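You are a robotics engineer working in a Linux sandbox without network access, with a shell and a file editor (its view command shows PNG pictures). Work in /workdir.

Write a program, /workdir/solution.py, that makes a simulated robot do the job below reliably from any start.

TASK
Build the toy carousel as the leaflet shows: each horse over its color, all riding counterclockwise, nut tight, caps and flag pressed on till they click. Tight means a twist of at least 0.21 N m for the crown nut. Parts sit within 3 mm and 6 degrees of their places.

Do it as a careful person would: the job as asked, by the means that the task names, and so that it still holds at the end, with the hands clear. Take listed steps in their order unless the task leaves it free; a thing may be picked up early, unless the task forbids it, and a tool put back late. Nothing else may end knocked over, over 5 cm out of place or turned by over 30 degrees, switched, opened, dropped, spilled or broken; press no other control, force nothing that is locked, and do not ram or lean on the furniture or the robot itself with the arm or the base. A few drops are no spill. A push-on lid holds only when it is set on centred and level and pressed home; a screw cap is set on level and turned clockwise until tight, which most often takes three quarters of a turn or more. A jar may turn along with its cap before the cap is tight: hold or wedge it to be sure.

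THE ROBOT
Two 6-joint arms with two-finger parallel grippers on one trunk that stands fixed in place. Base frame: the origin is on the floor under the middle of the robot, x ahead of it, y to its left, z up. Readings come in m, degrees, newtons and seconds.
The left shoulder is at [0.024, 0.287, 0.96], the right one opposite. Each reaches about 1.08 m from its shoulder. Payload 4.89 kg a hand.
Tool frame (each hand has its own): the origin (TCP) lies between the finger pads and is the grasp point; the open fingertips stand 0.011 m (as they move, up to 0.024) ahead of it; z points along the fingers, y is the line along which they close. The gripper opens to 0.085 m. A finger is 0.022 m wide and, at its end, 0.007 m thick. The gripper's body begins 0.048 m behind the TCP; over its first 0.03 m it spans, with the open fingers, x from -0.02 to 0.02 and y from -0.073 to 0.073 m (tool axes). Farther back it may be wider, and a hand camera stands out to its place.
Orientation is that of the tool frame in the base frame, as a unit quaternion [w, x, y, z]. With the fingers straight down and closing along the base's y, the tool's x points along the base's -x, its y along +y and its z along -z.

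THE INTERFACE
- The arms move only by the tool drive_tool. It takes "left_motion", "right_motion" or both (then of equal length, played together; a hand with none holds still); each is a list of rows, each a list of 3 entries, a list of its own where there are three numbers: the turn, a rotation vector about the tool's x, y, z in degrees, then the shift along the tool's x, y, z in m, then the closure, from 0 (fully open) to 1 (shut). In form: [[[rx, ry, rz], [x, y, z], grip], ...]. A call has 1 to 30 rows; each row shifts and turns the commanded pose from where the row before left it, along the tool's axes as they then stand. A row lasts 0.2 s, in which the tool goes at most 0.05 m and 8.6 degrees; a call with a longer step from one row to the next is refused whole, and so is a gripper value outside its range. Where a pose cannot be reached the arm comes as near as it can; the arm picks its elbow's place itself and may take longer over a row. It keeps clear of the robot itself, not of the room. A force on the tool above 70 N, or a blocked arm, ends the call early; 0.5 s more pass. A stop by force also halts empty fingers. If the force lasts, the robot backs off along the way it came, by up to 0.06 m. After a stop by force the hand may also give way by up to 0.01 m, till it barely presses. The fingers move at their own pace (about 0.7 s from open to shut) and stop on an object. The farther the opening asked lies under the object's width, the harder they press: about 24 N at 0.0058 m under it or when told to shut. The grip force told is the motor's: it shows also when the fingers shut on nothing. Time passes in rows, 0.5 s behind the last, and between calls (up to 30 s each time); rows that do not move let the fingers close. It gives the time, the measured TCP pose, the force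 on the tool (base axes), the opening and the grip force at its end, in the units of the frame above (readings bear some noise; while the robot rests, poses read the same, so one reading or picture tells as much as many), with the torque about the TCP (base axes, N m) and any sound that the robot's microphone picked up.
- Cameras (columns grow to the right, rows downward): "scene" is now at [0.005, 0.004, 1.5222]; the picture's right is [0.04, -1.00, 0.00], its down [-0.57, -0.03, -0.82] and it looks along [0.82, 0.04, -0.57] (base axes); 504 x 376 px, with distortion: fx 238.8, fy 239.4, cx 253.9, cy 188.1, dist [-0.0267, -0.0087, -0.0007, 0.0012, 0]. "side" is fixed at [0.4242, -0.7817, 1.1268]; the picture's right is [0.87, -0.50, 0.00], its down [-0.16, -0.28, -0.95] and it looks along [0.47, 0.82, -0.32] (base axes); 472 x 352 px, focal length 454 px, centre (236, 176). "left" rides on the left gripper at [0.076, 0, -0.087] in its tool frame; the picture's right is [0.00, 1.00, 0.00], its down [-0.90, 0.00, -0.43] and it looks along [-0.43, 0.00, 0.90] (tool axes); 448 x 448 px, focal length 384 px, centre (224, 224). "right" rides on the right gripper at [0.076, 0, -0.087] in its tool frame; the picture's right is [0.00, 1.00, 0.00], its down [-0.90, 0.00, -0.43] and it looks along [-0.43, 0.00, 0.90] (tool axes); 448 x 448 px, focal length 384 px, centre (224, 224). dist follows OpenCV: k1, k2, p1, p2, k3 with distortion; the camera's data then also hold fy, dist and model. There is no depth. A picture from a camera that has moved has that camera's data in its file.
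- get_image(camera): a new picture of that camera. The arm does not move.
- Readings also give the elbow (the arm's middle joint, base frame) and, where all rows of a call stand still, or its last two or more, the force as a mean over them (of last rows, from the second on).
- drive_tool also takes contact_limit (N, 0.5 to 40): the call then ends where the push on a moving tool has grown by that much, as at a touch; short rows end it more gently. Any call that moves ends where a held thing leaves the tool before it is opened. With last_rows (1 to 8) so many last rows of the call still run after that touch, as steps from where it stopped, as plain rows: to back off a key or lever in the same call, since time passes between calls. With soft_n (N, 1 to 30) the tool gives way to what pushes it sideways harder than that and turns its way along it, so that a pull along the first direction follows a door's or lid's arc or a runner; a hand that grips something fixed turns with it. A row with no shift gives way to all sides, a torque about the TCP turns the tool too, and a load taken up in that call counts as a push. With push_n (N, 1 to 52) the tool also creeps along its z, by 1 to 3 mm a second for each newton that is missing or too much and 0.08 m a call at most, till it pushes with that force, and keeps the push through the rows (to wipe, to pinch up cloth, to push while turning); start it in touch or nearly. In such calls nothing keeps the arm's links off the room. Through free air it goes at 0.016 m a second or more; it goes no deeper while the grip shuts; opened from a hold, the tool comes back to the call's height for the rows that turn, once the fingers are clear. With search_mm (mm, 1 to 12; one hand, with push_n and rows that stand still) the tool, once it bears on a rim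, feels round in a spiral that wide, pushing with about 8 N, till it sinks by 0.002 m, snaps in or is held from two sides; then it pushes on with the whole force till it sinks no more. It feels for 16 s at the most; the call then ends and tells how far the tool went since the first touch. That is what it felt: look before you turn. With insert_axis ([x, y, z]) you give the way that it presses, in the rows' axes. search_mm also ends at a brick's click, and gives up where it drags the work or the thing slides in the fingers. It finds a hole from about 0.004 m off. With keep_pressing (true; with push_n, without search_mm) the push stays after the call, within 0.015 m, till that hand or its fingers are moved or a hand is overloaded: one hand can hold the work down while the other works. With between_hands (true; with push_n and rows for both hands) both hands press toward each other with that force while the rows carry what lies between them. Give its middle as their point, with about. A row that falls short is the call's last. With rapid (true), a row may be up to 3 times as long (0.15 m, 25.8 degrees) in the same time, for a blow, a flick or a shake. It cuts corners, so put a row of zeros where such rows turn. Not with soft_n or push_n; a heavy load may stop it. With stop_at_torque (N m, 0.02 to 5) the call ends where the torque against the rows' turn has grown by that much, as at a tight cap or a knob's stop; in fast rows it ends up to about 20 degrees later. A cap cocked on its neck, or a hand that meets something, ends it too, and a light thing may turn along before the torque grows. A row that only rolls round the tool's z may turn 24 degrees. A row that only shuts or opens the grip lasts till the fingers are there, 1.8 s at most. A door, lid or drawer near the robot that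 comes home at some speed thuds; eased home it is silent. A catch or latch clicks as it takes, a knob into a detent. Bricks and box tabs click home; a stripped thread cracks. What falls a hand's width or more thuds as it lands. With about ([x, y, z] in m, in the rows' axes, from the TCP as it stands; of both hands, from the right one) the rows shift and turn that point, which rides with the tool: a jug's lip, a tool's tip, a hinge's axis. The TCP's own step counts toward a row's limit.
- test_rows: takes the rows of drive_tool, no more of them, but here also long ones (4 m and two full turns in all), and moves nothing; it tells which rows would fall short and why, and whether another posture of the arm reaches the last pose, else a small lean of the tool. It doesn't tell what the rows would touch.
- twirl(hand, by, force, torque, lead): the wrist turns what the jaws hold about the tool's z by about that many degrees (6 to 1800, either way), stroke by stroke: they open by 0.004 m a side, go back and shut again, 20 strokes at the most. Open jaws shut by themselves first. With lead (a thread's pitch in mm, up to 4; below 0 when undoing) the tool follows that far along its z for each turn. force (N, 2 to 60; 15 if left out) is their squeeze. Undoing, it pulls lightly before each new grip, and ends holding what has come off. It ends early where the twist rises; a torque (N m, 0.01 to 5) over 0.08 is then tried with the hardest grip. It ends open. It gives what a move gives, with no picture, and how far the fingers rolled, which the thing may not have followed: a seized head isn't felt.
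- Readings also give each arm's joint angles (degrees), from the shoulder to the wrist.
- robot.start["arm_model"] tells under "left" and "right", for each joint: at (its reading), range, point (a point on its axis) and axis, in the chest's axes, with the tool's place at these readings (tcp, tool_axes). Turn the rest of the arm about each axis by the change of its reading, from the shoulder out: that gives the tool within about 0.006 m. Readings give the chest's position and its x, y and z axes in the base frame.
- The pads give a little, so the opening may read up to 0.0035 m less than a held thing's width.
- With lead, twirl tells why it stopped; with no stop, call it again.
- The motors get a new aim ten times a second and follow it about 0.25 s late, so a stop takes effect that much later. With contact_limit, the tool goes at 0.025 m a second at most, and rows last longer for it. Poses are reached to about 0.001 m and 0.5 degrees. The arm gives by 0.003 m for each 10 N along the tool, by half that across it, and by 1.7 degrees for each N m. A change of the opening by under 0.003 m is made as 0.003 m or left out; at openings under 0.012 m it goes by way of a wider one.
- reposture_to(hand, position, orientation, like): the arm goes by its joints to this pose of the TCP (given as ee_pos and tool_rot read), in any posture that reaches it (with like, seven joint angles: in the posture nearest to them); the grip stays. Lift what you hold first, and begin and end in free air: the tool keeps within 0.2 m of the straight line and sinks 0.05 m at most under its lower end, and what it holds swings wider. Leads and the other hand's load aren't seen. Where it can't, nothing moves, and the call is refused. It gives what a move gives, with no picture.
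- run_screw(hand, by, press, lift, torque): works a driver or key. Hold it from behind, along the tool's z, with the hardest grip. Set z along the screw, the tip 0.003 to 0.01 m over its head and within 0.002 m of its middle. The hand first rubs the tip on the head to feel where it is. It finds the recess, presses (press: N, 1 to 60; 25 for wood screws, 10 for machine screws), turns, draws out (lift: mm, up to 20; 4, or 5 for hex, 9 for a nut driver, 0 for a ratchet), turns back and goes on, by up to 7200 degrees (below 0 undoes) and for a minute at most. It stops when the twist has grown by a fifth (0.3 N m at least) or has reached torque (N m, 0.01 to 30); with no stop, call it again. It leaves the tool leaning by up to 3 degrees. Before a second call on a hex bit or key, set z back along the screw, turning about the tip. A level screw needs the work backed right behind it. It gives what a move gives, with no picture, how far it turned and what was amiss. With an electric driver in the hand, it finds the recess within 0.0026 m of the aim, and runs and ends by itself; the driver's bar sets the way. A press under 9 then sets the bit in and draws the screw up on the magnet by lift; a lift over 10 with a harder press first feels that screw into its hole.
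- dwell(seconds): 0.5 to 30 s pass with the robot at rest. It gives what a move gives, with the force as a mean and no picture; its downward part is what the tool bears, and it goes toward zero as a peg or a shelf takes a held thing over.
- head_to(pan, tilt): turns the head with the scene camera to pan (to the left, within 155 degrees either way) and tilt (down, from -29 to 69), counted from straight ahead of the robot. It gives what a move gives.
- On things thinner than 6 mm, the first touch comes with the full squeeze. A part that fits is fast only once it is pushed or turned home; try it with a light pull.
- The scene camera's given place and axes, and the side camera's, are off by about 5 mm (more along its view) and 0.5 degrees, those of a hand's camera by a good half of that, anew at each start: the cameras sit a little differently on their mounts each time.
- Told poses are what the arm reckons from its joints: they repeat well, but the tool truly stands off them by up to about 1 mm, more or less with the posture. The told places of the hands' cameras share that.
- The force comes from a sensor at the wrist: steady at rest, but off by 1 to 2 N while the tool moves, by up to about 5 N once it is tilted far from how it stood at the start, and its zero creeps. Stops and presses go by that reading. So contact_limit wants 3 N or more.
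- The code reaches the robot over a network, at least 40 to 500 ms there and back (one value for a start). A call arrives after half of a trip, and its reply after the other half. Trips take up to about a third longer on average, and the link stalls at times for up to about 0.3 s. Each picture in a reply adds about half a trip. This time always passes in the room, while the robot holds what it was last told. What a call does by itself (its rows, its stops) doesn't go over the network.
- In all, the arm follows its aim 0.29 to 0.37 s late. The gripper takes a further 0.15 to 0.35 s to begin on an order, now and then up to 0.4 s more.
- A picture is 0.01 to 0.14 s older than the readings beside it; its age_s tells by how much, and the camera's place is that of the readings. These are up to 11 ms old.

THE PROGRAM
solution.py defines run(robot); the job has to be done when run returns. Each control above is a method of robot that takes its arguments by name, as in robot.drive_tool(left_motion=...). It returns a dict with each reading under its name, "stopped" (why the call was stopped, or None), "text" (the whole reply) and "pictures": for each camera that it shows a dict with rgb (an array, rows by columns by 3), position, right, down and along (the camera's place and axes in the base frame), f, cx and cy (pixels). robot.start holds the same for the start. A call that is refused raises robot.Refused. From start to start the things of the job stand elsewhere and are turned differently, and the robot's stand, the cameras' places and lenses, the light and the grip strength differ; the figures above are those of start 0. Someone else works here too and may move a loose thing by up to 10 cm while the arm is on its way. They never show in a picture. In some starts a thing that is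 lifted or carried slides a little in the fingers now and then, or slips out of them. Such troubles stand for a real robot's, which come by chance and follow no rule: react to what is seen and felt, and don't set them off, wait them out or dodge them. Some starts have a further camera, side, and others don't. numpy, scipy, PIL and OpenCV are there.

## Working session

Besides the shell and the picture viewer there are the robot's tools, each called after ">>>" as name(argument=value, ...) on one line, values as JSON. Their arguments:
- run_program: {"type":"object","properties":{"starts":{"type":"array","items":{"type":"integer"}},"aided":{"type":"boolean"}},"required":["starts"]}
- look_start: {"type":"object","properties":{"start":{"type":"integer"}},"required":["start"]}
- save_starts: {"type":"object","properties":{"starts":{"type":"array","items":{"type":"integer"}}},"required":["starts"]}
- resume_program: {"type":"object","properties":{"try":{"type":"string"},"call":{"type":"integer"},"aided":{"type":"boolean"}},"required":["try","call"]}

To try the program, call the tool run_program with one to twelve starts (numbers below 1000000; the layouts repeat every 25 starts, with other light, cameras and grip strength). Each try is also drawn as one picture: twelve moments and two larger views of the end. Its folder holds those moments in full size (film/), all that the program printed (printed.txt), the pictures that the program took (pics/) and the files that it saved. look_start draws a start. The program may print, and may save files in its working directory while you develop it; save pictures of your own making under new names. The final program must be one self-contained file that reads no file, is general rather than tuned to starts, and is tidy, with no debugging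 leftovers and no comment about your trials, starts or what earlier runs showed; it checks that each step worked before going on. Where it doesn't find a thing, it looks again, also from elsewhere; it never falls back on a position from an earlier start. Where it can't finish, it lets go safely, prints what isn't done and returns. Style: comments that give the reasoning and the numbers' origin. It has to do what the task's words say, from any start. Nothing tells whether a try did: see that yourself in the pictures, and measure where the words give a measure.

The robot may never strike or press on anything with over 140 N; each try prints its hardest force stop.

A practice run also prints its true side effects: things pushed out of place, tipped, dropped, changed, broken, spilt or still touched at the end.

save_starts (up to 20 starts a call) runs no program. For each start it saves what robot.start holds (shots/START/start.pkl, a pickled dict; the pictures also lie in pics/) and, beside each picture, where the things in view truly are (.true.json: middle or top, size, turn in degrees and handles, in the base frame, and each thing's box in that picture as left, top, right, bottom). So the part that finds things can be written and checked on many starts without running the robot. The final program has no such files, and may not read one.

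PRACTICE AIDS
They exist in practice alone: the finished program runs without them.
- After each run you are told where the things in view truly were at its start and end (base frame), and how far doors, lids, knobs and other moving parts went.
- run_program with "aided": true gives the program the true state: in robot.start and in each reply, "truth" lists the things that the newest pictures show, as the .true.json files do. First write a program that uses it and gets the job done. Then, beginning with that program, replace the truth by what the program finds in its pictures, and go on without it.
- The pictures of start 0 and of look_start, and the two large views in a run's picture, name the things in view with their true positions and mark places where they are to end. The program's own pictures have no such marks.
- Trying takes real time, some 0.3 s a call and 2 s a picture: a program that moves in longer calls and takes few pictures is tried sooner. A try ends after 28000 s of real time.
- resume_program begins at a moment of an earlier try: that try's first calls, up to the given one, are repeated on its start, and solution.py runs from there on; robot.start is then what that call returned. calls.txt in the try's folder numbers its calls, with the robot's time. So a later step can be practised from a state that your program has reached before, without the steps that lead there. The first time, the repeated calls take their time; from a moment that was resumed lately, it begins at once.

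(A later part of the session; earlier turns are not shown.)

```bash
cd /workdir; cat src/e_plan.py
```

```text
# ---------------------------------------------------------------------------------------
# Planning: which hand takes a part how, and by which way it goes.
# ---------------------------------------------------------------------------------------

# Where the pads may meet each kind of part (mm): the point, the part's width there, the turns
# that the closing line may have from the part's y, and how far the tips may go past the point.
# The first hold is the best: a pole along the pads' whole length doesn't turn in them. The
# pennant stands aslant between them, so that the camera doesn't see it edge on.
ACROSS, EITHER_WAY, ENDWISE = [(0, 0, 0)], [(0, 0, 0), (0, 0, 180)], [(90, 0, 0), (-90, 0, 0)]
HOLDS = {
    'column': [((0, 0, 94), 38, ACROSS, (10,))],
    'pole': [((0, 0, 77), 7.8, ACROSS, (17,)), ((0, 0, 93), 7.8, ACROSS, (12,))],
    'horse': [((x, 0, 30), 16, EITHER_WAY, (8,)) for x in (0, -21, 21)],
    'cap': [((0, 0, 8), 17.5, ACROSS, (4, 2.5))],
    'canopy': [((0, 0, 52), 29.7, ACROSS, (7, 5, 3))],
    'nut': [((0, 0, 7.5), 27, ACROSS, (5, 3.5, 2))],
    'flag': [((0, 0, 8), 19, [(0, 0, 25), (0, 0, 205)], (4, 2.5))],
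    'deck': [((0, 0, 168), 7.5, [(0, 0, turn) for turn in range(0, 360, 20)], (10,))],
}
# Further holds for a fallen part: wherever it lies free along its length, cap and nut by their
# ends, and a horse by chest and tail, by rump and hind feet, or by the head.
LYING_HOLDS = {
    'column': [((0, 0, z), 38, ACROSS, (10,)) for z in (72, 52, 28)],
    'pole': [((0, 0, 49), 14.3, ACROSS, (5, 3.5, 2))]
    + [((0, 0, z), 7.8, ACROSS, (9, 5)) for z in (97, 70, 20)],
    'horse': [((-5, 0, 15), 63, [(0, 0, 90), (0, 0, -90)], (8, 5, 3)),
              ((-22, 0, 19.5), 39, ENDWISE, (6, 3)),
              ((23, 0, 54), 16, EITHER_WAY, (6, 3))],
    'cap': [((0, 0, 8.2), 16.5, ENDWISE, (4, 2.5))],
    'nut': [((0, 0, 6.3), 12.6, ENDWISE, (7, 4))],
}
ROOM = 14 * MM          # the fingers go down this much wider than the part (or half that),
RELEASE = 9 * MM        # and let go by this much
STEEPEST = 56           # degrees from straight down; beyond it the wrist nears the table
SLANT = 0.55            # the sine of how far the closing line may be off level
HEADINGS = np.arange(0, 360, 10.0)
STRAYS = 0.1            # how far someone else may move a thing
GOOD = 12               # a plan that costs less has room to spare


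class Move:
    """One carry: the arm, the part's pose in its tool frame, the part's width between the
    pads, how wide the fingers go down round it, and its pose afterwards."""

    def __init__(self, cost, part, arm=None, grasp=None, width=None, opening=None, to=None):
        self.cost, self.part, self.arm = cost, part, arm
        self.grasp, self.width, self.opening, self.to = grasp, width, opening, to
        self.is_relay = False


def cheapest(moves):
    return min(filter(None, moves), key=lambda move: move.cost, default=None)


def grasps(kind, upright):
    """Yields, for each hold and turn of the closing line, the part's width, the line's direction,
    and tool poses in the part's frame (pitches about the line x spots on the pads) with costs."""
    holds = HOLDS[kind] + ([] if upright else LYING_HOLDS.get(kind, []))
    for rank, (point, width, turns, depths) in enumerate(holds):
        x, depth = np.array(list(product((0, -3, 3, -6, 6), depths))).T
        cost = abs(x) / 12 + (depths[0] - depth) / 4 + 3 * (rank > 0)
        on_pad = pose(place=-np.c_[x * MM, 0 * x, fingertip(width * MM) - depth * MM])
        pitched = tool_at(np.zeros(3), 0, np.arange(-172.5, 181, 7.5))[:, None] @ on_pad
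        for line in pose(turns, np.array(point) * MM):
            yield width * MM, line[:3, 1], line @ pitched, cost


def level_spins(part, T, line):
    """Groups of turns about the bore by which a part at T is held with the closing line fairly
    level; within a group the hand leans alike."""
    if not has_heading(part, T):
        return [HEADINGS]
    spins = np.zeros(1)
    if part.kind != 'horse' and not is_upright(T) and abs(line[2]) < 0.5:
        spins = bearing(T[2, :2]) - bearing(line) + np.arange(0, 360, 45)
    return spins[abs(spin(spins)[:, :3, :3] @ line @ T[2, :3]) < SLANT, None]


def balls_of(part, T):
    return np.c_[put(T, part.shape.balls[:, :3]), part.shape.balls[:, 3]]


class Planner:
    """Knows where the things are, and finds poses and ways among them."""

    def __init__(self, robot):
        self.arms = [Arm(robot, 'left'), Arm(robot, 'right')]
        self.parts = make_kit()
        self.deck, self.canopy, self.rack = self.parts[:3]
        self.table = 0.74       # a usual table's height, till the cameras have measured it
        self.caution = []       # further posts, where unseen things may stand
        self.squeeze = 0.0      # how far the hand may press in between the parts on the deck
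        self.cells = grid((0.4, -0.8), (1.1, 0.8), 0.01)
        self.bare = np.zeros(self.cells.shape[:2], bool)    # cells that showed the table's top

    def kind(self, kind):
        return [part for part in self.parts if part.kind == kind]

    def relocate(self, part, T):
        """A part takes along what it carries."""
        for rider in self.parts:
            if rider.on is part:
                rider.pose = T @ inv(part.pose) @ rider.pose
        part.pose = T

    def set_on(self, part):
        """A part's pose on the carousel: at its seat, or short of it if it is not yet fast."""
        short = 0 if part.fast else STEPS[part.kind][2] * MM
        return self.deck.pose @ seat_of(part.kind, part.disc) @ shift(z=short)

    def pole_at(self, T):
        """The mounted pole that a part at T is on, in a list; it passes between the fingers."""
        return [pole for pole in self.kind('pole')
                if pole.on is self.deck and norm(pole.pose[:2, 3] - T[:2, 3]) < 0.01]

    def posts(self, *without):
        without = [*without, *(arm.load for arm in self.arms)]
        return np.vstack([np.zeros((0, 4)), *self.caution] + [
            p.posts() - (0, 0, 0, self.squeeze * (p.on is self.deck)) for p in self.parts
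            if p.pose is not None and p not in without and (p.on is None or p.on not in without)])

    def gaps(self, arm, joints, balls, posts):
        """The least gap to things and to the table, for each posture."""
        T, links = arm.posture(joints)
        centres = np.concatenate([put(T, balls[:, :3]), links], -2)
        radii = np.r_[balls[:, 3], np.full(links.shape[-2], 0.07)]
        return clearance(centres, radii, posts), (centres[..., 2] - radii).min(-1) - self.table

    def rate(self, arm, T, openings, posts, rise=0.0, margin=1.5 * MM):
        """The cost of tool poses: inf where the arm can't stand there or rise from there."""
        joints, above = arm.joints(T), arm.joints(moved(T, rise * UP))
        tilt = 180 - lean(T)
        # The other arm waits beyond 0.45 m on its own side, and a wall may be near.
        wrist = -arm.side * (T[:, 1, 3] - arm.hand * T[:, 1, 2])
        fine = (arm.reaches(joints) & arm.reaches(above) & (tilt < STEEPEST + 1.5 - margin / MM)
                & (abs(joints[:, 5] - above[:, 5]) < 90) & (wrist > -0.28) & (wrist < 0.72))
        cost = np.full(len(T), np.inf)
        if fine.any():
            balls = np.vstack([hand_balls(w) for w in openings])
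            gap, floor = self.gaps(arm, joints[fine], balls, posts)
            elbow = np.minimum(joints[fine, 2], above[fine, 2] + 5)
            # A camera on the upper side of a leaning hand sees little past the held part.
            cost[fine] = np.where(
                (gap > margin) & (floor > margin - 0.3 * MM),
                (tilt[fine] / 35) ** 2 + 2 * np.maximum(T[fine, 2, 0], 0)
                + (np.maximum(32 - elbow, 0) / 14) ** 2 + (np.maximum(9 - gap / MM, 0) / 4) ** 2
                + (joints[fine, 5] / 200) ** 2 + np.maximum(-wrist[fine], 0) * 3, np.inf)
        return cost

    def best_pose(self, T, openings, posts, rise):
        """The arm and the one of the tool poses T that suit best; None if there are none."""
        cost = np.array([self.rate(arm, T, openings, posts, rise) for arm in self.arms])
        arm, index = np.unravel_index(cost.argmin(), cost.shape)
        return (self.arms[arm], T[index]) if np.isfinite(cost.min()) else None

    def carry(self, part, start, to, rise):
        """The best way to take a part from the pose start to the pose to in one grasp.
        rise is how far above its new place it has to come in."""
        around, others = (self.posts(part, *self.pole_at(T)) for T in (start, to))
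        if part.kind != 'flag':     # a finger that meets its pennant only rolls it over
            around = np.vstack([around, part.posts(start) - (0, 0, 0, 2 * MM * (lean(start) > 8)),
                                *(p.posts() for p in self.parts if p.on is part)])
        floors = np.maximum(put(np.array([start, to]), part.shape.corners)[..., 2].min(1),
                            self.table) + 1.5 * MM
        best = Move(np.inf, part)
        for width, line, holds, costs in grasps(part.kind, is_upright(start)):
            pads, taken = hand_balls(width)[:15], level_spins(part, start, line)
            # Only a round part may end turned about its bore in another way than it was.
            pairs = (zip(taken, taken) if has_heading(part, shift()) else
                     product(taken, level_spins(part, to, line)))
            for one, other in pairs:
                picks, places = start @ spin(one), to @ spin(other)
                ends = np.array([picks[0], places[0]])[:, None, None] @ holds
                slant = abs(ends[:, 0, 0, 2, 1])
                # The pads keep off what the part rests on, so it may be let go up to 4 mm high.
                lows = (put(ends, pads[:, :3])[..., 2] - pads[:, 3]).min(-1)
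                high = np.maximum(floors[1] - lows[1], 0)
                fine = ((lows[0] > floors[0]) & (high < 4 * MM) & (slant.max() < SLANT)
                        & (lean(ends).min(0) > 180 - STEEPEST))
                own = np.where(fine, costs + high / (3 * MM) + 10 * slant @ slant, np.inf)
                for i, j in enumerate(own.argmin(1)):
                    hold, stops = holds[i, j], moved(places, high[i, j] * UP)
                    for arm, room in product(self.arms, (ROOM, ROOM / 2)):
                        cost = own[i, j] + GOOD * (room < ROOM)
                        if cost >= best.cost:
                            continue
                        a = self.rate(arm, picks @ hold, (width + room,), around, 0.05)
                        if cost + a.min() >= best.cost:
                            continue
                        b = self.rate(arm, stops @ hold, (width, width + RELEASE), others, rise)
                        if part.kind == 'cap':
                            # Seen along its horse, a pole's tip is hidden or hard to make out.
                            b += 3 * ((stops @ hold)[:, :3, 1] @ to[:3, 1]) ** 8
                        cost, turn = cost + a.min() + 1.5 * b.min(), spin(one[a.argmin()])
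                        if cost < best.cost:
                            best = Move(cost, part, arm, inv(turn @ hold), width, width + room,
                                        stops[b.argmin()] @ inv(turn))
        return best if best.arm else None

    def can_take(self, part):
        return self.carry(part, part.pose, part.pose, 0) is not None

    def over_rod(self, deck_pose, height):
        """Upright tool poses on the rod's axis, with the tips that far over the table."""
        return tool_at(deck_pose[:3, 3] + (height + fingertip(27 * MM)) * UP, HEADINGS)

    def is_near(self, deck_pose, elbow):
        """Whether an arm stands upright over the rod with its elbow still bent by that much."""
        poses = self.over_rod(deck_pose, ROD_END.height - 10 * MM)
        return any((arm.reaches(joints) & (joints[:, 2] > elbow)).any()
                   for arm in self.arms for joints in [arm.joints(poses)])

    def is_table(self, point):
        return self.bare[norm(self.cells - point[:2]) < 0.02].any()

    def spots(self, part, reserved=()):
        """Some places on the table for a part that are free, also of the reserved posts; those
        that both arms reach well come first."""
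        room = part.shape.radius + 0.02
        cells = self.cells[cv2.distanceTransform(np.uint8(self.bare), cv2.DIST_L2, 5) > room * 100]
        for x, y, _, radius in [*self.posts(part), *reserved]:
            cells = cells[norm(cells - (x, y)) > radius + room + 0.01]
        cells, spots = cells[np.argsort(norm((cells - (0.66, 0)) * (1.5, 1)))], []
        while len(cells) and len(spots) < 5:
            spots.append(np.r_[cells[0], self.table])
            cells = cells[norm(cells - cells[0]) > 0.07]
        return spots

    def relay(self, part, to, rise):
        """A carry to a stop on the table, from which the part gets on: there it changes hands,
        or is taken anew. A fallen part is stood up; if need be it is first laid on its side,
        or let go so aslant that it topples there."""
        T = part.pose
        if not (self.can_take(part) and self.carry(part, to, to, rise)):
            return None
        move = None if part.kind == 'pole' else self.stopover(part, stood_up(T), to, rise)
        if move or part.kind == 'canopy' or is_upright(T) and part.kind != 'pole':
            return move
        side = stood_up(T, T[2, :3] * (part.kind != 'horse', 1, 0) + (0, 1e-6, 0))
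        move = self.stopover(part, side, to, rise)
        if move is None and not is_upright(T):
            move = self.aside(part, T @ pose(turn_of(inv(T) @ side) / 3))
        return move

    def stopover(self, part, rest, to, rise):
        """The best carry to a free spot where the part rests like that, at any heading."""
        best = None
        for spot in self.spots(part):
            for heading in range(0, 360, 30) if has_heading(part, rest) else [0]:
                stop, onward = set_down(part.shape, spin(heading) @ rest, spot), (to, rise)
                if not is_upright(stop) and part.kind != 'pole':
                    onward = set_down(part.shape, stood_up(stop), spot), 0.03
                first = self.carry(part, part.pose, stop, 0.03)
                second = first and self.carry(part, stop, *onward)
                if second:
                    first.cost += second.cost + 4
                    first.is_relay, best = True, cheapest([best, first])
            if best and best.cost < GOOD + 10:
                break
        return best

    def direct(self, part, to, rise):
        """A carry straight to the carousel. A hold that turns a part over is shallow, so it
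        is used there only for a pole, which can't be stood up elsewhere."""
        if is_upright(part.pose) or part.kind == 'pole':
            return self.carry(part, part.pose, to, rise)
        return None

    def in_the_way(self, part, T, margin):
        """The loose things that would be within margin of a part at T, the nearest first."""
        own = part.posts(T)
        gaps = {p: (norm(own[:, None, :2] - posts[:, :2]) - own[:, 3:] - posts[:, 3]).min()
                for p in self.parts if p is not part and p.on is None for posts in [p.posts()]}
        return sorted((p for p in gaps if gaps[p] < margin), key=gaps.get)

    def aside(self, part, rest, reserved=()):
        """The best carry to any free spot, where the part is let go like that."""
        spots = self.spots(part, reserved)[:3] if self.can_take(part) else []
        move = cheapest(self.carry(part, part.pose, set_down(part.shape, T, spot), 0.03)
                        for spot in spots for T in turned(part, rest)[::3])
        if move:
            move.cost, move.is_relay = move.cost + 3 * GOOD, True
        return move

    def would_help(self, part, thing, T):
        """Whether the part could be taken if the thing were at T."""
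        was = thing.pose
        self.relocate(thing, T)
        helps = self.can_take(part)
        self.relocate(thing, was)
        return helps

    def make_room(self, part):
        """A carry of something else that keeps the hands from a part: of a small thing to a
        free spot, or of the deck, with all that is on it, the least way that helps."""
        deck, blind = self.deck, []
        for thing in self.in_the_way(part, part.pose, 0.1):
            if thing.kind in STEPS and (move := self.aside(thing, thing.pose)):
                if self.would_help(part, thing, move.to):
                    return move
                blind.append(move)
        if not self.canopy.on and 0.1 < norm((part.middle() - deck.pose[:3, 3])[:2]) < 0.3:
            for far, way in product((0.04, 0.08, 0.12), spin(HEADINGS[::3])[:, :3, 0]):
                T = moved(deck.pose, far * way)
                if (self.is_near(T, 17) and self.is_table(T[:3, 3] + 0.12 * way)
                        and not self.in_the_way(deck, T, 4 * MM) and self.would_help(part, deck, T)
                        and (move := self.carry(deck, deck.pose, T, 0.03))):
                    return move
        return blind[0] if blind else None

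    def stroke(self, part):
        """A stroke of the shut fingers that pushes a part out to where it can be taken: the
        arm, and the tool's poses at both ends. None if there is none."""
        was, balls, posts = part.pose, balls_of(part, part.pose), self.posts(part)
        floor = max(put(was, part.shape.corners)[:, 2].min(), self.table)
        heart = np.r_[put(was, part.shape.heart[None])[0, :2], floor + 3 * MM]
        tips = np.concatenate([tool_at(heart, HEADINGS, tilt) for tilt in (0, 20, 35, 50, -20)])
        tips = tips @ shift(z=-fingertip(0))
        tips = moved(tips, abs(tips[:, 2, :1]) * 11 * MM * UP)      # half a fingertip's width
        for length in (0.04, 0.08):
            strokes = []
            for way in spin(HEADINGS[::2])[:, :3, 0]:
                steps = np.linspace(0, length, 5)[:, None] * way
                gaps = clearance(balls[:, :3] + steps[:, None], balls[:, 3], posts)
                # The table has to go on well beyond, as the part may roll.
                if (gaps.min() < min(gaps[0], 3 * MM) - 1.5 * MM
                        or not self.is_table(heart + (length + 0.07) * way)):
                    continue
                back = way * ((balls[:, :3] - heart) @ way - balls[:, 3] - 15 * MM).min()
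                for arm in self.arms:
                    cost = self.rate(arm, moved(tips, back), (0,), self.posts(), 0.05)
                    for step in steps[1:] + 8 * MM * way:
                        cost += self.rate(arm, moved(tips, back + step), (0,), posts, 0.05)
                    strokes.append((cost.min(), arm, moved(tips[cost.argmin()], back), way))
            for cost, arm, start, way in sorted(strokes, key=lambda stroke: stroke[0]):
                if np.isfinite(cost) and self.would_help(part, part, moved(was, length * way)):
                    return arm, start, moved(start, (length + 8 * MM) * way)
        return None

    def viewpoint(self, arm, target, distance, heading=0.0, tilt=0.0):
        """A tool pose whose camera looks at target from about that far; None if there is
        none. The heading counts from the direction in which the arm reaches out."""
        T = tool_at(target, bearing(target - arm.base) + heading, tilt)
        farther = distance + np.array([0, 0.03, 0.06, 0.1, 0.14])[:, None]
        T = T @ pose(place=-CAMERA_PLACE - CAMERA_AXIS * farther)
        fine = np.isfinite(self.rate(arm, T, (WIDE_OPEN,), self.posts(), margin=15 * MM))
        return T[fine][0] if fine.any() else None

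    def climb(self, arm, T, height):
        """Postures that raise the tool: straight up as far as the arm reaches, and from
        there by the shoulder alone, which swings it up and a little back."""
        count = int(np.ceil(height / 0.03))
        joints = arm.joints(moved(np.repeat(T[None], count + 1, 0),
                                  np.linspace(0, height, count + 1)[:, None] * UP))
        for i in range(1, count + 1):
            if not arm.reaches(joints[i]) or abs(joints[i] - joints[i - 1]).max() > 30:
                swing = np.degrees(height / count / (arm.upper + arm.fore))
                joints[i] = joints[i - 1] - swing * np.array([0, 1, 0, 1, 0, 0])
        return joints

    def raised(self, arm, T, height):
        return arm.posture(self.climb(arm, T, height)[-1])[0]

    def route(self, arm, goal, opening):
        """Tool poses up, and from there across and down to goal, no higher than it takes to
        pass everything by 12 mm. What slips out of the fingers then doesn't fall far."""
        balls = [hand_balls(arm.opening), hand_balls(opening)]
        balls = np.vstack(balls + ([balls_of(arm.load, arm.grasp)] if arm.load else []))
        posts = np.vstack([self.posts()] + [p.posts() + (0, 0, 0, STRAYS) for p in self.parts
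                                            if p.lost and p.pose is not None])
        if np.isnan(arm.joints(np.array([arm.aim, goal]))).any():
            raise Trouble('a pose is out of reach')
        heights = (0, 0.02, 0.045, 0.075, 0.11, 0.15, 0.2, 0.26, 0.32)
        ups, downs = ([(h, joints) for h in heights for joints in [self.climb(arm, T, h)]
                       if np.min(self.gaps(arm, joints[-1], balls, posts)) > 12 * MM]
                      for T in (arm.aim, goal))
        for _, up, down in sorted(((a + 1.1 * b, up, down[::-1]) for a, up in ups
                                   for b, down in downs), key=lambda way: way[0]):
            across = arm.sweep(up[-1], down[0])
            way = np.linspace(up[-1], down[0], 3 * len(across) + 1)
            if np.min(self.gaps(arm, way, balls, posts)) > 12 * MM:
                # A row of rest at each corner keeps the lagging arm from cutting it.
                rising = arm.through([*up[1:], *up[1:][-1:]], arm.aim)
                return rising, arm.through([*across, *down[:-1][:1], *down[1:]],
                                           (rising or [arm.aim])[-1])
        raise Trouble('there is no free way')

    def go(self, arm, goal, opening=None):
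        """Move an arm, with the other one out of the way."""
        for other in self.arms:
            if other is not arm:
                self.park(other)
        self.travel(arm, goal, arm.opening if opening is None else opening)

    def park(self, arm):
        """Beside the table's front corner, where the other arm doesn't come."""
        place = np.array([0.48, -0.52 * arm.side, 1.04])
        if norm(arm.aim[:3, 3] - place) > 0.02:
            self.travel(arm, tool_at(place), arm.opening)

    def travel(self, arm, goal, opening):
        rising, onward = self.route(arm, goal, opening)
        if opening != arm.opening:
            # The fingers move only once they are clear of what they have let go.
            if rising:
                arm.play(rising, rest=0)
            arm.set_opening(opening)
            rising = []
        arm.play(rising + onward)
```

```bash
cd /workdir; cat src/a_geom.py src/c_arm.py; cat dev/hook.py
```

```text
from collections import Counter
from functools import cached_property
from itertools import islice, product

import cv2
import numpy as np
from scipy.ndimage import gaussian_filter1d
from scipy.spatial.transform import Rotation

MM = 1e-3
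UP = np.array([0.0, 0.0, 1.0])


# ---------------------------------------------------------------------------------------
# Poses are 4 x 4 matrices (or stacks of them), lengths metres, angles degrees.
# ---------------------------------------------------------------------------------------

def pose(turn=(0, 0, 0), place=(0, 0, 0)):
    """A pose from a rotation vector (or a stack of them) and a position."""
    turn, place = np.broadcast_arrays(np.asarray(turn, float), np.asarray(place, float))
    T = np.zeros(turn.shape[:-1] + (4, 4))
    R = Rotation.from_rotvec(np.radians(turn).reshape(-1, 3)).as_matrix()
    T[..., :3, :3] = R.reshape(turn.shape + (3,))
    T[..., :3, 3] = place
    T[..., 3, 3] = 1
    return T


def shift(x=0.0, y=0.0, z=0.0):
    return pose(place=(x, y, z))


def spin(angle):
    return pose(np.multiply.outer(angle, UP))


def pitch(angle):
    return pose(np.multiply.outer(angle, (0, 1, 0)))


def moved(T, by):
    """The pose T, shifted in the base frame."""
    T = T.copy()
    T[..., :3, 3] += by
    return T


def inv(T):
    return np.linalg.inv(T)


def put(T, points):
    """Points (n x 3) of a body, where the pose (or each of the poses) T puts them."""
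    return points @ np.swapaxes(T[..., :3, :3], -1, -2) + T[..., None, :3, 3]


def turn_of(T):
    return Rotation.from_matrix(T[..., :3, :3]).as_rotvec(degrees=True)


def norm(v):
    return np.linalg.norm(v, axis=-1)


def unit(v):
    return v / np.maximum(norm(v)[..., None], 1e-12)


def wrap(angle):
    return (angle + 180) % 360 - 180


def bearing(v):
    return np.degrees(np.arctan2(v[..., 1], v[..., 0]))


def lean(T):
    """The angle between a body's z axis and the vertical."""
    return np.degrees(np.arccos(np.clip(T[..., 2, 2], -1, 1)))


def is_upright(T):
    """A part that leans by more than 8 degrees has fallen."""
    return lean(T) < 8


def stood_up(T, up=UP):
    """The nearest pose to T in which the body's direction up points upward."""
    now = T[:3, :3] @ unit(up)
    axis = unit(np.cross(now, UP)) if now[2] > -0.9999 else T[:3, 0]
    return pose(axis * np.degrees(np.arccos(np.clip(now[2], -1, 1))), T[:3, 3]) @ moved(T, -T[:3, 3])


def grid(low, high, step):
    return np.stack(np.meshgrid(*(np.arange(a, b, step) for a, b in zip(low, high))), -1)


def chain(a, b, radius, count):
    """Balls (x, y, z, radius) in a row from a to b."""
    return np.c_[np.linspace(a, b, count), np.full(count, radius)]


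# The tool with its fingers straight down, closing along the base's y.
DOWN = pitch(180)


def tool_at(place, heading=0.0, tilt=0.0):
    """The tool at a place; its fingers swing by tilt from straight down toward heading."""
    return moved(spin(heading) @ pitch(-np.asarray(tilt)) @ DOWN, place)


class Trouble(Exception):
    """A step did not work; the caller looks again and tries anew."""


# ---------------------------------------------------------------------------------------
# The arms.
# ---------------------------------------------------------------------------------------

WIDE_OPEN = 85 * MM
ROW_SHIFT, ROW_TURN = 0.045, 8.0    # a little under what one row of drive_tool may do
CAMERA_PLACE, CAMERA_AXIS = np.array([76, 0, -87]) * MM, np.array([-0.43, 0, 0.903])
GIVE = np.array([0.15, 0.15, 0.3]) * MM     # for each newton, along the tool's axes


def fingertip(opening):
    """How far the tips stand ahead of the TCP: the pads swing on links 57.2 mm long, and
    the tips go from 11 mm (open) to 24 mm (shut)."""
    return np.sqrt((57.2 * MM) ** 2 - (opening / 2 - 4.7 * MM) ** 2) - 33 * MM + max(
        0.0, opening - 34 * MM) * 0.02 - 0.2 * MM


def hand_balls(opening):
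    """Balls that cover fingers, links, body and camera (tool frame; measured in pictures
    that one hand took of the other). The pads are 22 x 37.5 x 7.5 mm."""
    h, t = opening / 2 / MM, fingertip(opening) / MM
    heel, knuckle = (h + 20, t - 49), (52 + min(h, 20) * 0.35, -62 - h * 0.6)
    finger = np.vstack(
        [chain((x, h + 3.75, t - 3.75), (x, h + 3.75, t - 34), 3.75, 5) for x in (-7.5, 0, 7.5)]
        + [chain((0, h + 7, t - 13), (0, h + 7, t - 33), 7, 3)]
        + [chain((x, h + 12, t - 40), (x, *heel), 7.5, 2) for x in (-6, 6)]
        + [chain((x, *heel), (x, *knuckle), 8, 4)[1:] for x in (-6, 6)]
        + [chain((x, h + 8, t - 44), (x, 12.7, -77), 6.5, 5) for x in (-13, 13)]
        + [[(0, 10, -66, 18), (0, 24, -82, 21)]])
    body = [chain((0, 0, -110), (0, 0, -260), 40, 6),
            [(-38, 0, -102, 23), (81, 0, -100, 21), (55, 0, -114, 16)]]
    return np.vstack([finger, finger * (1, -1, 1, 1), *body]) * MM


def finger_shape(opening):
    """What the fingers hide from their own camera, a little oversize except at the pads."""
    h, t = opening / 2 / MM, fingertip(opening) / MM
    solids = []
    for s in (-1, 1):
        solids.append(box((-11, 11), sorted((s * h, s * (h + 9))), (t - 39, t + 0.5), 'finger'))
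        for x, inner, outer, front, back in (
                (9, h + 5, h + 16, t - 5, t - 36), (14, h + 4, h + 30, t - 33, t - 60),
                (21, h + 0.5, h + 16, t - 36, t - 60), (15, h + 4, h / 2 + 48, t - 47, t - 80),
                (21, min(h, 6), 76, -48, -70)):
            solids.append(box((-x, x), sorted((s * inner, s * outer)), (back, front), 'finger'))
    return Shape(solids)


class Arm:
    """One arm: its kinematics, and its motions as lists of tool poses."""

    def __init__(self, robot, name):
        self.robot, self.name, self.reading = robot, name, robot.start
        self.side = 1 if name == 'right' else -1
        model = robot.start['arm_model'][name]
        joint, axis = np.array(model['point']), np.array(model['axis'])
        self.base = joint[0] + robot.start['chest position']
        self.limits = np.delete(model['range'], 2, axis=0)
        link = np.diff(np.vstack([joint, model['tcp']]), axis=0)
        self.upper, self.fore = norm(np.cross(link[2:4], axis[1]))
        self.offset = abs((joint[5] - joint[0]) @ axis[1])
        self.wrist = abs(link[5] @ axis[5])
        self.hand = norm(np.cross(link[5] + link[6], axis[5]))
        self.aim = self.measured()    # rows count from the commanded pose, so it is kept here
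        self.opening = min(self.read('gripper_width'), WIDE_OPEN)
        self.load = None              # the part in the fingers,
        self.grasp = None             # its pose in the tool frame,
        self.taken = None             # that pose as it was when the fingers shut,
        self.width = None             # and the opening that it keeps them at
        self.origin = None            # where that part was taken, and from what
        self.idle_force = np.zeros(3)     # what the wrist read when the hand was last free
        self.clicks = 0
        self.eye = Eye()

    def read(self, what):
        return np.array(self.reading[f'{self.name}_{what}'])

    def measured(self):
        turn = Rotation.from_quat(np.roll(self.read('tool_rot'), -1))
        return pose(turn.as_rotvec(degrees=True), self.read('ee_pos'))

    def height(self, T):
        """How far the held part is above the pose T."""
        return (self.measured() @ self.grasp)[2, 3] - T[2, 3]

    def joints(self, T):
        """The six joint angles for tool poses, elbow up; the elbow's is nan out of reach."""
        x, z = T[..., :3, 0], T[..., :3, 2]
        wrist = T[..., :3, 3] - self.hand * z - self.base
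        with np.errstate(invalid='ignore'):
            swing = (np.arctan2(wrist[..., 1], wrist[..., 0])
                     - self.side * np.arcsin(self.offset / norm(wrist[..., :2])))
            ahead = np.stack([np.cos(swing), np.sin(swing), 0 * swing], -1)
            across = np.cross(UP, ahead)
            link = unit(np.cross(z, across))
            end = wrist - self.wrist * link
            u, v = (end * ahead).sum(-1), end[..., 2]
            elbow = np.arccos((u * u + v * v - self.upper ** 2 - self.fore ** 2)
                              / (2 * self.upper * self.fore))
        shoulder = np.arctan2(u, v) - np.arctan2(self.fore * np.sin(elbow),
                                                 self.upper + self.fore * np.cos(elbow))
        nod = shoulder + elbow + np.arctan2(link[..., 2], (link * ahead).sum(-1))
        sway = np.pi / 2 - self.side * np.arcsin(np.clip((z * across).sum(-1), -1, 1))
        roll = np.arctan2((np.cross(x, link) * z).sum(-1), -(link * x).sum(-1))
        return np.degrees(np.stack(
            [self.side * swing, shoulder, elbow, nod, sway, self.side * roll], -1))

    def posture(self, joints):
        """The tool poses for joint angles, and the middles of balls along the outer arm."""
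        swing, shoulder, elbow, nod, sway, roll = np.moveaxis(np.radians(joints), -1, 0)[..., None]
        ahead = np.cos(swing) * (1, 0, 0) + np.sin(swing) * (0, self.side, 0)
        across = np.cross(UP, ahead)
        fore = np.sin(shoulder + elbow) * ahead + np.cos(shoulder + elbow) * UP
        end = self.base + self.upper * (np.sin(shoulder) * ahead + np.cos(shoulder) * UP)
        end = end + self.fore * fore
        link = np.cos(nod - shoulder - elbow) * ahead + np.sin(nod - shoulder - elbow) * UP
        z = np.sin(sway) * np.cross(across, link) + self.side * np.cos(sway) * across
        x = -np.cos(roll) * link - self.side * np.sin(roll) * np.cross(z, link)
        knee = end + self.side * self.offset * across
        wrist = knee + self.wrist * link
        T = pose(place=wrist + self.hand * z)
        T[..., :3, :3] = np.stack([x, np.cross(z, x), z], -1)
        return T, np.stack([end - 0.16 * fore, end - 0.08 * fore, end, (end + knee) / 2, knee,
                            (knee + wrist) / 2, wrist], -2)

    def reaches(self, joints):
        """Within the ranges, the elbow not straight, the wrist away from its singular pose."""
        inside = (joints > self.limits[:, 0] + 4) & (joints < self.limits[:, 1] - 4)
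        return inside.all(-1) & (joints[..., 2] > 9) & (abs(joints[..., 4] - 90) < 65)

    def listen(self, reply):
        sounds = ' '.join(line for line in reply['text'].split('\n') if 'heard' in line)
        self.clicks += 'snap' in sounds or 'click' in sounds
        return reply

    def note(self, reading):
        self.reading = self.listen(reading)
        return reading['stopped']

    def holds(self):
        return (self.read('gripper_width') > self.width - 4 * MM
                and 'left the tool' not in (self.reading['stopped'] or ''))

    def play(self, poses=(), rest=2, touch=None):
        """Drive through the poses, then rest: the arm follows about 0.35 s late. With touch
        (N) it stops at a contact of that force, and tells whether it did."""
        closure = float(np.clip(1 - self.opening / WIDE_OPEN, 0, 1))
        poses = [self.aim, *poses]
        poses = np.array(poses + [poses[-1]] * rest)
        steps = inv(poses[:-1]) @ poses[1:]
        rows = [[turn.tolist(), step[:3, 3].tolist(), closure]
                for turn, step in zip(turn_of(steps), steps)]
        for chunk in np.array_split(np.arange(len(rows)), -(-len(rows) // 30)):
            stop = self.note(self.robot.drive_tool(
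                **{self.name + '_motion': [rows[i] for i in chunk]},
                **({'contact_limit': touch} if touch else {})))
            self.aim = poses[chunk[-1] + 1]
            if self.load and not self.holds():
                stop = f'the {self.load.name} slipped out of the fingers'
            elif stop and 'as much as was asked' in stop:
                # The commanded pose stays on its line, as far along as the tool got.
                ahead = self.read('ee_pos') - poses[:, :3, 3]
                row, way = norm(ahead).argmin(), unit(ahead[0] - ahead[-1])
                self.aim = moved(poses[row], way * (ahead[row] @ way))
                return True
            if stop or 'out of reach' in self.reading['text']:
                self.aim = self.measured()
                raise Trouble(stop or 'a pose was out of reach')
        return False

    def feel_for_hole(self):
        """The robot's own spiral search, straight down; the grip stays shut."""
        self.note(self.robot.drive_tool(
            **{self.name + '_motion': [[[0, 0, 0], [0, 0, 0], 1]] * 3},
            push_n=10, search_mm=5, insert_axis=(-self.aim[2, :3]).tolist()))
        self.aim = self.measured()
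        if not self.holds():
            raise Trouble(f'the {self.load.name} slipped out of the fingers')

    def nudge(self, by, step=ROW_SHIFT, touch=None):
        return self.play(self.line(moved(self.aim, by), step), touch=touch)

    def line(self, goal, step=ROW_SHIFT, start=None):
        """Poses on the straight way to goal."""
        start = self.aim if start is None else start
        turn, way = turn_of(inv(start) @ goal), goal[:3, 3] - start[:3, 3]
        count = int(max(norm(way) / step, norm(turn) / ROW_TURN)) + 1
        s = np.arange(1, count + 1)[:, None] / count
        return list(moved(start @ pose(s * turn), s * way))

    def sweep(self, first, last):
        """Joint angles on the straight way between two postures, a row apart. Going by the
        joints keeps the way within reach and never winds the wrist past its stops."""
        T = self.posture(np.linspace(first, last, 21))[0]
        steps = inv(T[:-1]) @ T[1:]
        pace = max(norm(steps[:, :3, 3]).max() / ROW_SHIFT, norm(turn_of(steps)).max() / ROW_TURN)
        return np.linspace(first, last, int(20 * pace) + 2)[1:]

    def through(self, postures, start):
        """Poses that lead from start through the postures."""
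        poses = [start]
        for joints in postures:
            poses += self.line(self.posture(joints)[0], start=poses[-1])
        return poses[1:]

    def set_opening(self, opening):
        """A row that only moves the fingers lasts till they are there."""
        self.opening = opening
        self.play(rest=1)


# ---- DEV HOOK (not part of the final program) ----
import pickle, time as _time, copy as _copy
_print = print
np.set_printoptions(precision=1, suppress=True, linewidth=200)
_log = open('dev.txt', 'w'); _states = open('states.pkl', 'wb'); _G = dict(n=0, t=0, truth=None)
def LOG(*a): _print('%6.1f' % _G['t'], *a, file=_log, flush=True)
def _wrap(cls, name, before=None, after=None):
    f = getattr(cls, name)
    def g(self, *a, **k):
        if before: before(self, *a, **k)
        t = _time.process_time(); r = f(self, *a, **k)
        if after: after(self, r, _time.process_time() - t, *a, **k)
        return r
    setattr(cls, name, g)
def _nm(p): return p.name + ('@' + p.disc if p.disc and p.kind != 'horse' else '')
def _true(p):
    c = [a for a in _G['truth'] or [] if p.kind in a['name'] and (p.kind not in ('horse', 'pole') or a['name'] == {'horse': 'carousel horse', 'pole': 'horse pole'}[p.kind])]
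    if not c or p.pose is None: return ''
    a = min(c, key=lambda a: norm(np.array(a['centre']) - p.middle()))
    return ' E%s t%s' % ((p.middle() - a['centre']) / MM, a['tilt']) + (' y%.0f' % wrap(bearing(p.pose[:2, 0]) - a['yaw']) if p.kind in ('horse', 'deck') else '')
class _Robot:
    def __init__(s, r): s.r = r; s.start = r.start; s.Refused = r.Refused; s.calls = 0
    def __getattr__(s, name):
        def call(**k):
            r = getattr(s.r, name)(**k); s.calls += 1
            _G['t'] = r.get('time_s', _G['t'])
            if name == 'get_image': _G['truth'] = r.get('truth'); _G['pic'] = r['pictures'][k['camera']]
            extra = [l for l in r['text'].split('\n') if not l.startswith(('left_', 'right_', 'time_s', 'chest', 'head pan')) and 'joints allow' not in l and 'as much as was asked' not in l and l.strip()]
            if name != 'get_image' and extra: LOG('   |', s.calls, name, ' / '.join(extra)[:400])
            return r
        return call
def _snap(self, view, dt, arm):
    _G['n'] += 1; w = self.world; p = dict(_G['pic']); p['png'] = cv2.imencode('.png', p.pop('rgb')[:, :, ::-1])[1]
    pickle.dump(dict(n=_G['n'], t=_G['t'], arm=arm.name, pic=p, truth=_G['truth'], eye=dict(arm.eye.__dict__), width=float(arm.read('gripper_width')), table=w.table,
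                     load=arm.load and w.parts.index(arm.load), grasp=arm.grasp, parts=[dict(pose=q.pose, lost=q.lost, fallen=q.fallen, on=q.on and w.parts.index(q.on), disc=q.disc, fast=q.fast) for q in w.parts]), _states); _states.flush()
_wrap(Lookout, 'snap', after=_snap)
def _look0(self, arm, *c): _G['before'] = {p: p.pose for p in self.world.parts}; _G['grasp'] = arm.grasp
def _look(self, view, dt, arm, *c):
    out = []
    for p, f in view.fits.items():
        d = (p.middle() - put(_G['before'][p], p.shape.middle[None])[0]) / MM if p is not arm.load else (arm.grasp[:3, 3] - _G['grasp'][:3, 3]) / MM
        out.append('%s%s s%.2f h%.2f n%d d%s l%.1f%s%s' % ('*' if p is arm.load else '', _nm(p), f.support, f.share, f.count, d, lean(p.pose), _true(p), ' LOST' if p.lost else ''))
    LOG('  look#%d' % _G['n'], arm.name[0], 'c%d' % self.robot.calls, '%.1fs' % dt, ' ; '.join(out))
_wrap(Lookout, 'look', _look0, _look)
_wrap(Lookout, 'found', after=lambda s, r, dt, p, T: LOG('  found#%d' % _G['n'], _nm(p), T[:3, 3] / MM, 'lean %.0f' % lean(T), _true(p)))
_wrap(Lookout, 'adjust', after=lambda s, r, dt, arm: LOG('adjust', arm.name, turn_of(arm.eye.error), arm.eye.error[:3, 3] / MM, s.world.deck.pose[:3, 3] / MM, _true(s.world.deck)))
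_wrap(Lookout, 'find', lambda s, p: LOG('FIND', _nm(p)))
_wrap(Lookout, 'rod_top', after=lambda s, r, dt, v: LOG('    rod', (r - put(s.world.deck.pose, ROD_END.height * UP[None])[0]) / MM) if v and s.world.canopy.on and _G.get('rod') != _G['n'] and not _G.update(rod=_G['n']) else 0)
_wrap(Job, 'choose', after=lambda s, r, dt, k, l: LOG('PLAN none', k, '%.0fs' % dt) if r[0] is None else LOG('PLAN', r[0].part.name, r[1], r[0].arm.name, 'cost %.1f' % r[0].cost, 'relay' * r[0].is_relay, 'tilt %.0f/%.0f' % (180 - lean(r[0].part.pose @ inv(r[0].grasp)), 180 - lean(r[0].to @ inv(r[0].grasp))), '%.1fs' % dt))
_wrap(Job, 'put_down', lambda s, a, to: LOG('  PUT DOWN', a.load.name, to[:3, 3] / MM)); _wrap(Job, 'true_up', after=lambda s, r, dt: dt > 0.01 and LOG('TRUE UP', r)); _wrap(Job, 'set_right', after=lambda s, r, dt, p: r and LOG('SET RIGHT', _nm(p))); _wrap(Job, 'pick', after=lambda s, r, dt, m: LOG('  picked w%.1f' % (m.arm.width / MM)))
for _n in ('press', 'tighten'): _wrap(Job, _n, lambda s, p, n=_n: LOG(n.upper(), _nm(p)))
def _lower0(s, arm, seat, entry, tool): _G['low'] = (seat, entry, arm)
_wrap(Job, 'lower', _lower0, lambda s, r, *a: _G.update(low=None))
def _play(arm, r, dt, poses=(), rest=2, touch=None):
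    if _G.get('low') and touch:
        seat, entry, _ = _G['low']; T = arm.measured() @ arm.grasp
        LOG('    down%d' % touch, 'touch' if r else 'free', 'h %.1f' % ((T[2, 3] - seat[2, 3]) / MM), 'xy-entry', (T[:2, 3] - entry[:2, 3]) / MM, 'xy-seat', (T[:2, 3] - seat[:2, 3]) / MM, 'F', arm.read('wrist_force'))
    elif _G.get('low') and len(poses) == 16 and not touch:
        seat, entry, _ = _G['low']; T = arm.measured() @ arm.grasp; LOG('    wiggle h %.1f' % ((T[2, 3] - seat[2, 3]) / MM), 'F', arm.read('wrist_force'))
    elif rest == 3 or (touch and r): LOG('    push' if rest == 3 else '    touch', 'z %.1f' % (arm.measured()[2, 3] / MM), 'F', arm.read('wrist_force'))
_wrap(Arm, 'play', after=_play)
_wrap(Arm, 'feel_for_hole', after=lambda a, r, dt: LOG('    search h %.1f' % (a.height(_G['low'][0]) / MM)))
def print(*a, **k):
    _print(*a, **k)
    if 'file' not in k: LOG('PRINT', *a)
_run = run
def run(robot):
    _G['robot'] = r = _Robot(robot); _run(r); LOG('END cpu %.0f' % _time.process_time())
    for c in ('scene', 'side'):
        try: t = robot.get_image(camera=c).get('truth'); pickle.dump(t, open(f'end_{c}.pkl', 'wb'))
        except Exception: pass
```

```bash
cd /workdir; cat tmp/tr3.py; cat tmp/chk.py; cat f.sh g.sh; cat dev/drops.py; cd tmp; for r in 020_start55 020_start56; do OMP_NUM_THREADS=1 python tr3.py $r 2>&1 | tail -30; done
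```

```text
"""lean history of the five poles: tilt (direction of the horse's offset relative to its heading)"""
from dat import *
import re
for run in sys.argv[1:]:
    S=states(run); log=open(glob.glob(f'/workdir/runs/*{run}')[-1]+'/dev.txt').read().split('\n'); ctx={}; cur=''
    for l in log:
        m=re.search(r'(PLAN \S+ \S+ \S+|TRUE UP \w+|TIGHTEN|PRESS \S+)',l)
        if m: cur=m.group(1)
        m=re.search(r'look#(\d+)',l)
        if m: ctx[int(m.group(1))]=cur
    hist={c:[] for c in COLOURS}; D=None
    for n,s in S.items():
        for a in s['truth'] or []:
            if 'deck' in a['name']: D=moved(spin(a['yaw']),np.r_[a['centre'][:2],0.74])
        if D is None: continue
        for c in COLOURS:
            P=D@seat_of('horse',c); A=[a for a in s['truth'] or [] if norm(np.array(a['centre'][:2])-P[:2,3])<0.008 and a['centre'][2]<0.82]
            H=[a for a in A if a['name']=='carousel horse']
            if not A: continue
            a=(H or A)[0]; off=(np.array(a['centre'])-P[:3,3])@P[:3,:3]; y=wrap(a['yaw']-bearing(P[:2,0])) if H else 0
            k=(a['tilt'],round(y/4))
            if not hist[c] or hist[c][-1][0]!=k: hist[c].append((k,'#%d[%s] t%d%s'%(n,ctx.get(n,'').replace('PLAN ','')[:11],a['tilt'],'(%.0f,%.0f)'%tuple(off[:2]/MM)*(a['tilt']>1)+(' y%.0f'%y)*int(abs(y)>2))))
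    print(run)
    for c in COLOURS: print('  ',c,' '.join(h[1] for h in hist[c][1:]))
"""python chk.py 020 : last truth seen at every seat, against the tolerances"""
from dat import *
import os
NAME=dict(column='center column',pole='horse pole',horse='carousel horse',cap='pole cap',canopy='striped canopy',nut='crown nut',flag='carousel flag')
SH=dict(column=COLUMN,pole=POLE,horse=horse_shape('pink'),cap=CAP,canopy=CANOPY,nut=NUT,flag=FLAG)
for d in sorted(sum((glob.glob(f'/workdir/runs/{a}*') for a in sys.argv[1:]),[])):
    if not os.path.exists(d+'/states.pkl'): continue
    L=[s['truth'] for s in states(os.path.basename(d)).values()]+[pickle.load(open(f,'rb')) for f in glob.glob(d+'/end_*.pkl')]
    D=None; last={}
    for t in filter(None,L):
        for a in t:
            if 'deck' in a['name']: D=moved(spin(a['yaw']),np.r_[a['centre'][:2],0.74])
        if D is None: continue
        for k in STEPS:
            for c in (COLOURS if k in('pole','horse','cap') else [None]):
                P=D@seat_of(k,c); m=put(P,SH[k].middle[None])[0]
                for a in t:
                    if a['name']==NAME[k] and norm(np.array(a['centre'])-m)<0.02:
                        e=(np.array(a['centre'])-m)/MM; last[k,c]=(norm(e[:2]),e[2],a['tilt'] if k!='column' else min(a['tilt'],180-a['tilt']),wrap(a['yaw']-bearing(P[:2,0])) if k in('horse','flag') else 0)
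    out=[];bad=[]
    for k in STEPS:
        v=np.array([last[q] for q in last if q[0]==k]).reshape(-1,4); n=5 if k in('pole','horse','cap') else 1
        if len(v)<n: bad.append(f'{k}:{len(v)}/{n}')
        if len(v):
            w=v[abs(v).argmax(0),range(4)]; out.append('%s %.0f/%.0f/t%d'%(k[:3],w[0],w[1],w[2])+(' y%.0f'%w[3])*(k in('horse','flag')))
            if w[0]>2.8 or abs(w[1])>1.8 or w[2]>2 or abs(w[3])>4.5: bad.append(k)
    pr=[l for l in open(d+'/printed.txt').read().split('\n') if l and 'on purpose' not in l]
    print(os.path.basename(d),'BAD '+' '.join(bad) if bad else 'ok ',' | '.join(out),list(dict.fromkeys(pr)) or '')
#!/bin/sh
# usage: f.sh run [sed-range] [width]
grep -v "  found" /workdir/runs/$1/dev.txt | sed -n "${2:-1,\$p}" | sed 's/ t[0-9][0-9]*//g; s/  */ /g; s/deck s[^;]*; //; s/; deck s[^;]*$//' | cut -c1-${3:-200}
#!/bin/sh
# recovery events of a run
grep -E "DROP|SHOVE|UNCOVER|PLUCK|SET RIGHT|PRINT|FIND|tumbled|MAKE ROOM|PUT DOWN|relay|LOST|  found#" /workdir/runs/$1/dev.txt | awk -v t=${2:-100} '$1>t' | sed 's/  */ /g; s/deck s[^;]*; //' | cut -c1-${3:-150}


# ---- DEV: lets parts go in mid-carry, to practise the recovery ----
_ODDS = dict(column=0.5, pole=0.25, horse=0.25, cap=0.25, canopy=0.5, nut=0.5, flag=0.5)
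def _picked(s, r, dt, m):
    if 'rng' not in _G: _G['rng'] = np.random.default_rng(int(abs(s.world.arms[0].eye.error[0, 3]) * 1e9)); _G['dropped'] = set()
    if m.part not in _G['dropped'] and _G['rng'].uniform() < _ODDS.get(m.part.kind, 0): _G['drop'] = m.arm; _G['dropped'].add(m.part)
_wrap(Job, 'pick', after=_picked)
_play0 = Arm.play
def _dropping(arm, poses=(), rest=2, touch=None):
    if _G.get('drop') is not arm or len(poses) < 3 or not arm.load: return _play0(arm, poses, rest, touch)
    _G['drop'] = None; k = int(min(_G['rng'].integers(3, 13), len(poses)))
    P = np.array([arm.aim, *poses[:k]]); st = inv(P[:-1]) @ P[1:]; o = 1 - min(arm.width + 0.014, 0.085) / 0.085
    rows = [[t.tolist(), s[:3, 3].tolist(), 1.0 if i < k - 2 else float(o)] for i, (t, s) in enumerate(zip(turn_of(st), st))] + [[[0, 0, 0], [0, 0, 0], float(o)]] * 4
    arm.note(arm.robot.drive_tool(**{arm.name + '_motion': rows})); arm.aim = arm.measured()
    LOG('DROP', _nm(arm.load), 'row', k, 'of', len(poses), (arm.aim @ arm.grasp)[:3, 3] / MM)
    arm.reading = dict(arm.reading, stopped='left the tool')
    raise Trouble('dropped on purpose')
Arm.play = _dropping
_wrap(Planner, 'make_room', after=lambda s, r, dt, p: LOG('MAKE ROOM', _nm(p), r and (_nm(r.part), r.to[:3, 3] / MM), '%.0fs' % dt))
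_tumbled = tumbled
def tumbled(views, part, others, point):
    t = _time.process_time(); f = _tumbled(views, part, others, point)
    LOG('  tumbled#%d' % _G['n'], len(views), 's%.2f a%.2f g%.2f h%.2f' % (f.support, f.agreement, f.ground, f.share), f.pose[:3, 3] / MM, 'l%.0f' % lean(f.pose), '%.0fs' % (_time.process_time() - t)); return f
_wrap(Planner, 'stroke', after=lambda s, r, dt, p: LOG('SHOVE', _nm(p), r and (r[0].name, r[1][:3, 3] / MM, (r[2] - r[1])[:3, 3] / MM, 'tilt %.0f' % (180 - lean(r[1])))))
_wrap(Job, 'uncover', after=lambda s, r, dt: r and LOG('UNCOVER')); _wrap(Job, 'pluck', after=lambda s, r, dt, p: LOG('PLUCK', r))
020_start55
   pink 
   blue #31[pole yellow] t0
   yellow #34[pole pink r] t0 #63[cap yellow ] t1 #83[TIGHTEN] t2(1,-0)
   green #40[pole white ] t0
   white 
020_start56
   pink #41[yellow hors] t0
   blue 
   yellow #41[yellow hors] t2(2,0) #60[cap yellow ] t1 #63[cap green r] t0 #84[canopy None] t2(2,0)
   green 
   white #38[pole pink r] t0 #48[white horse] t3(2,-1) #70[cap white r] t0
```

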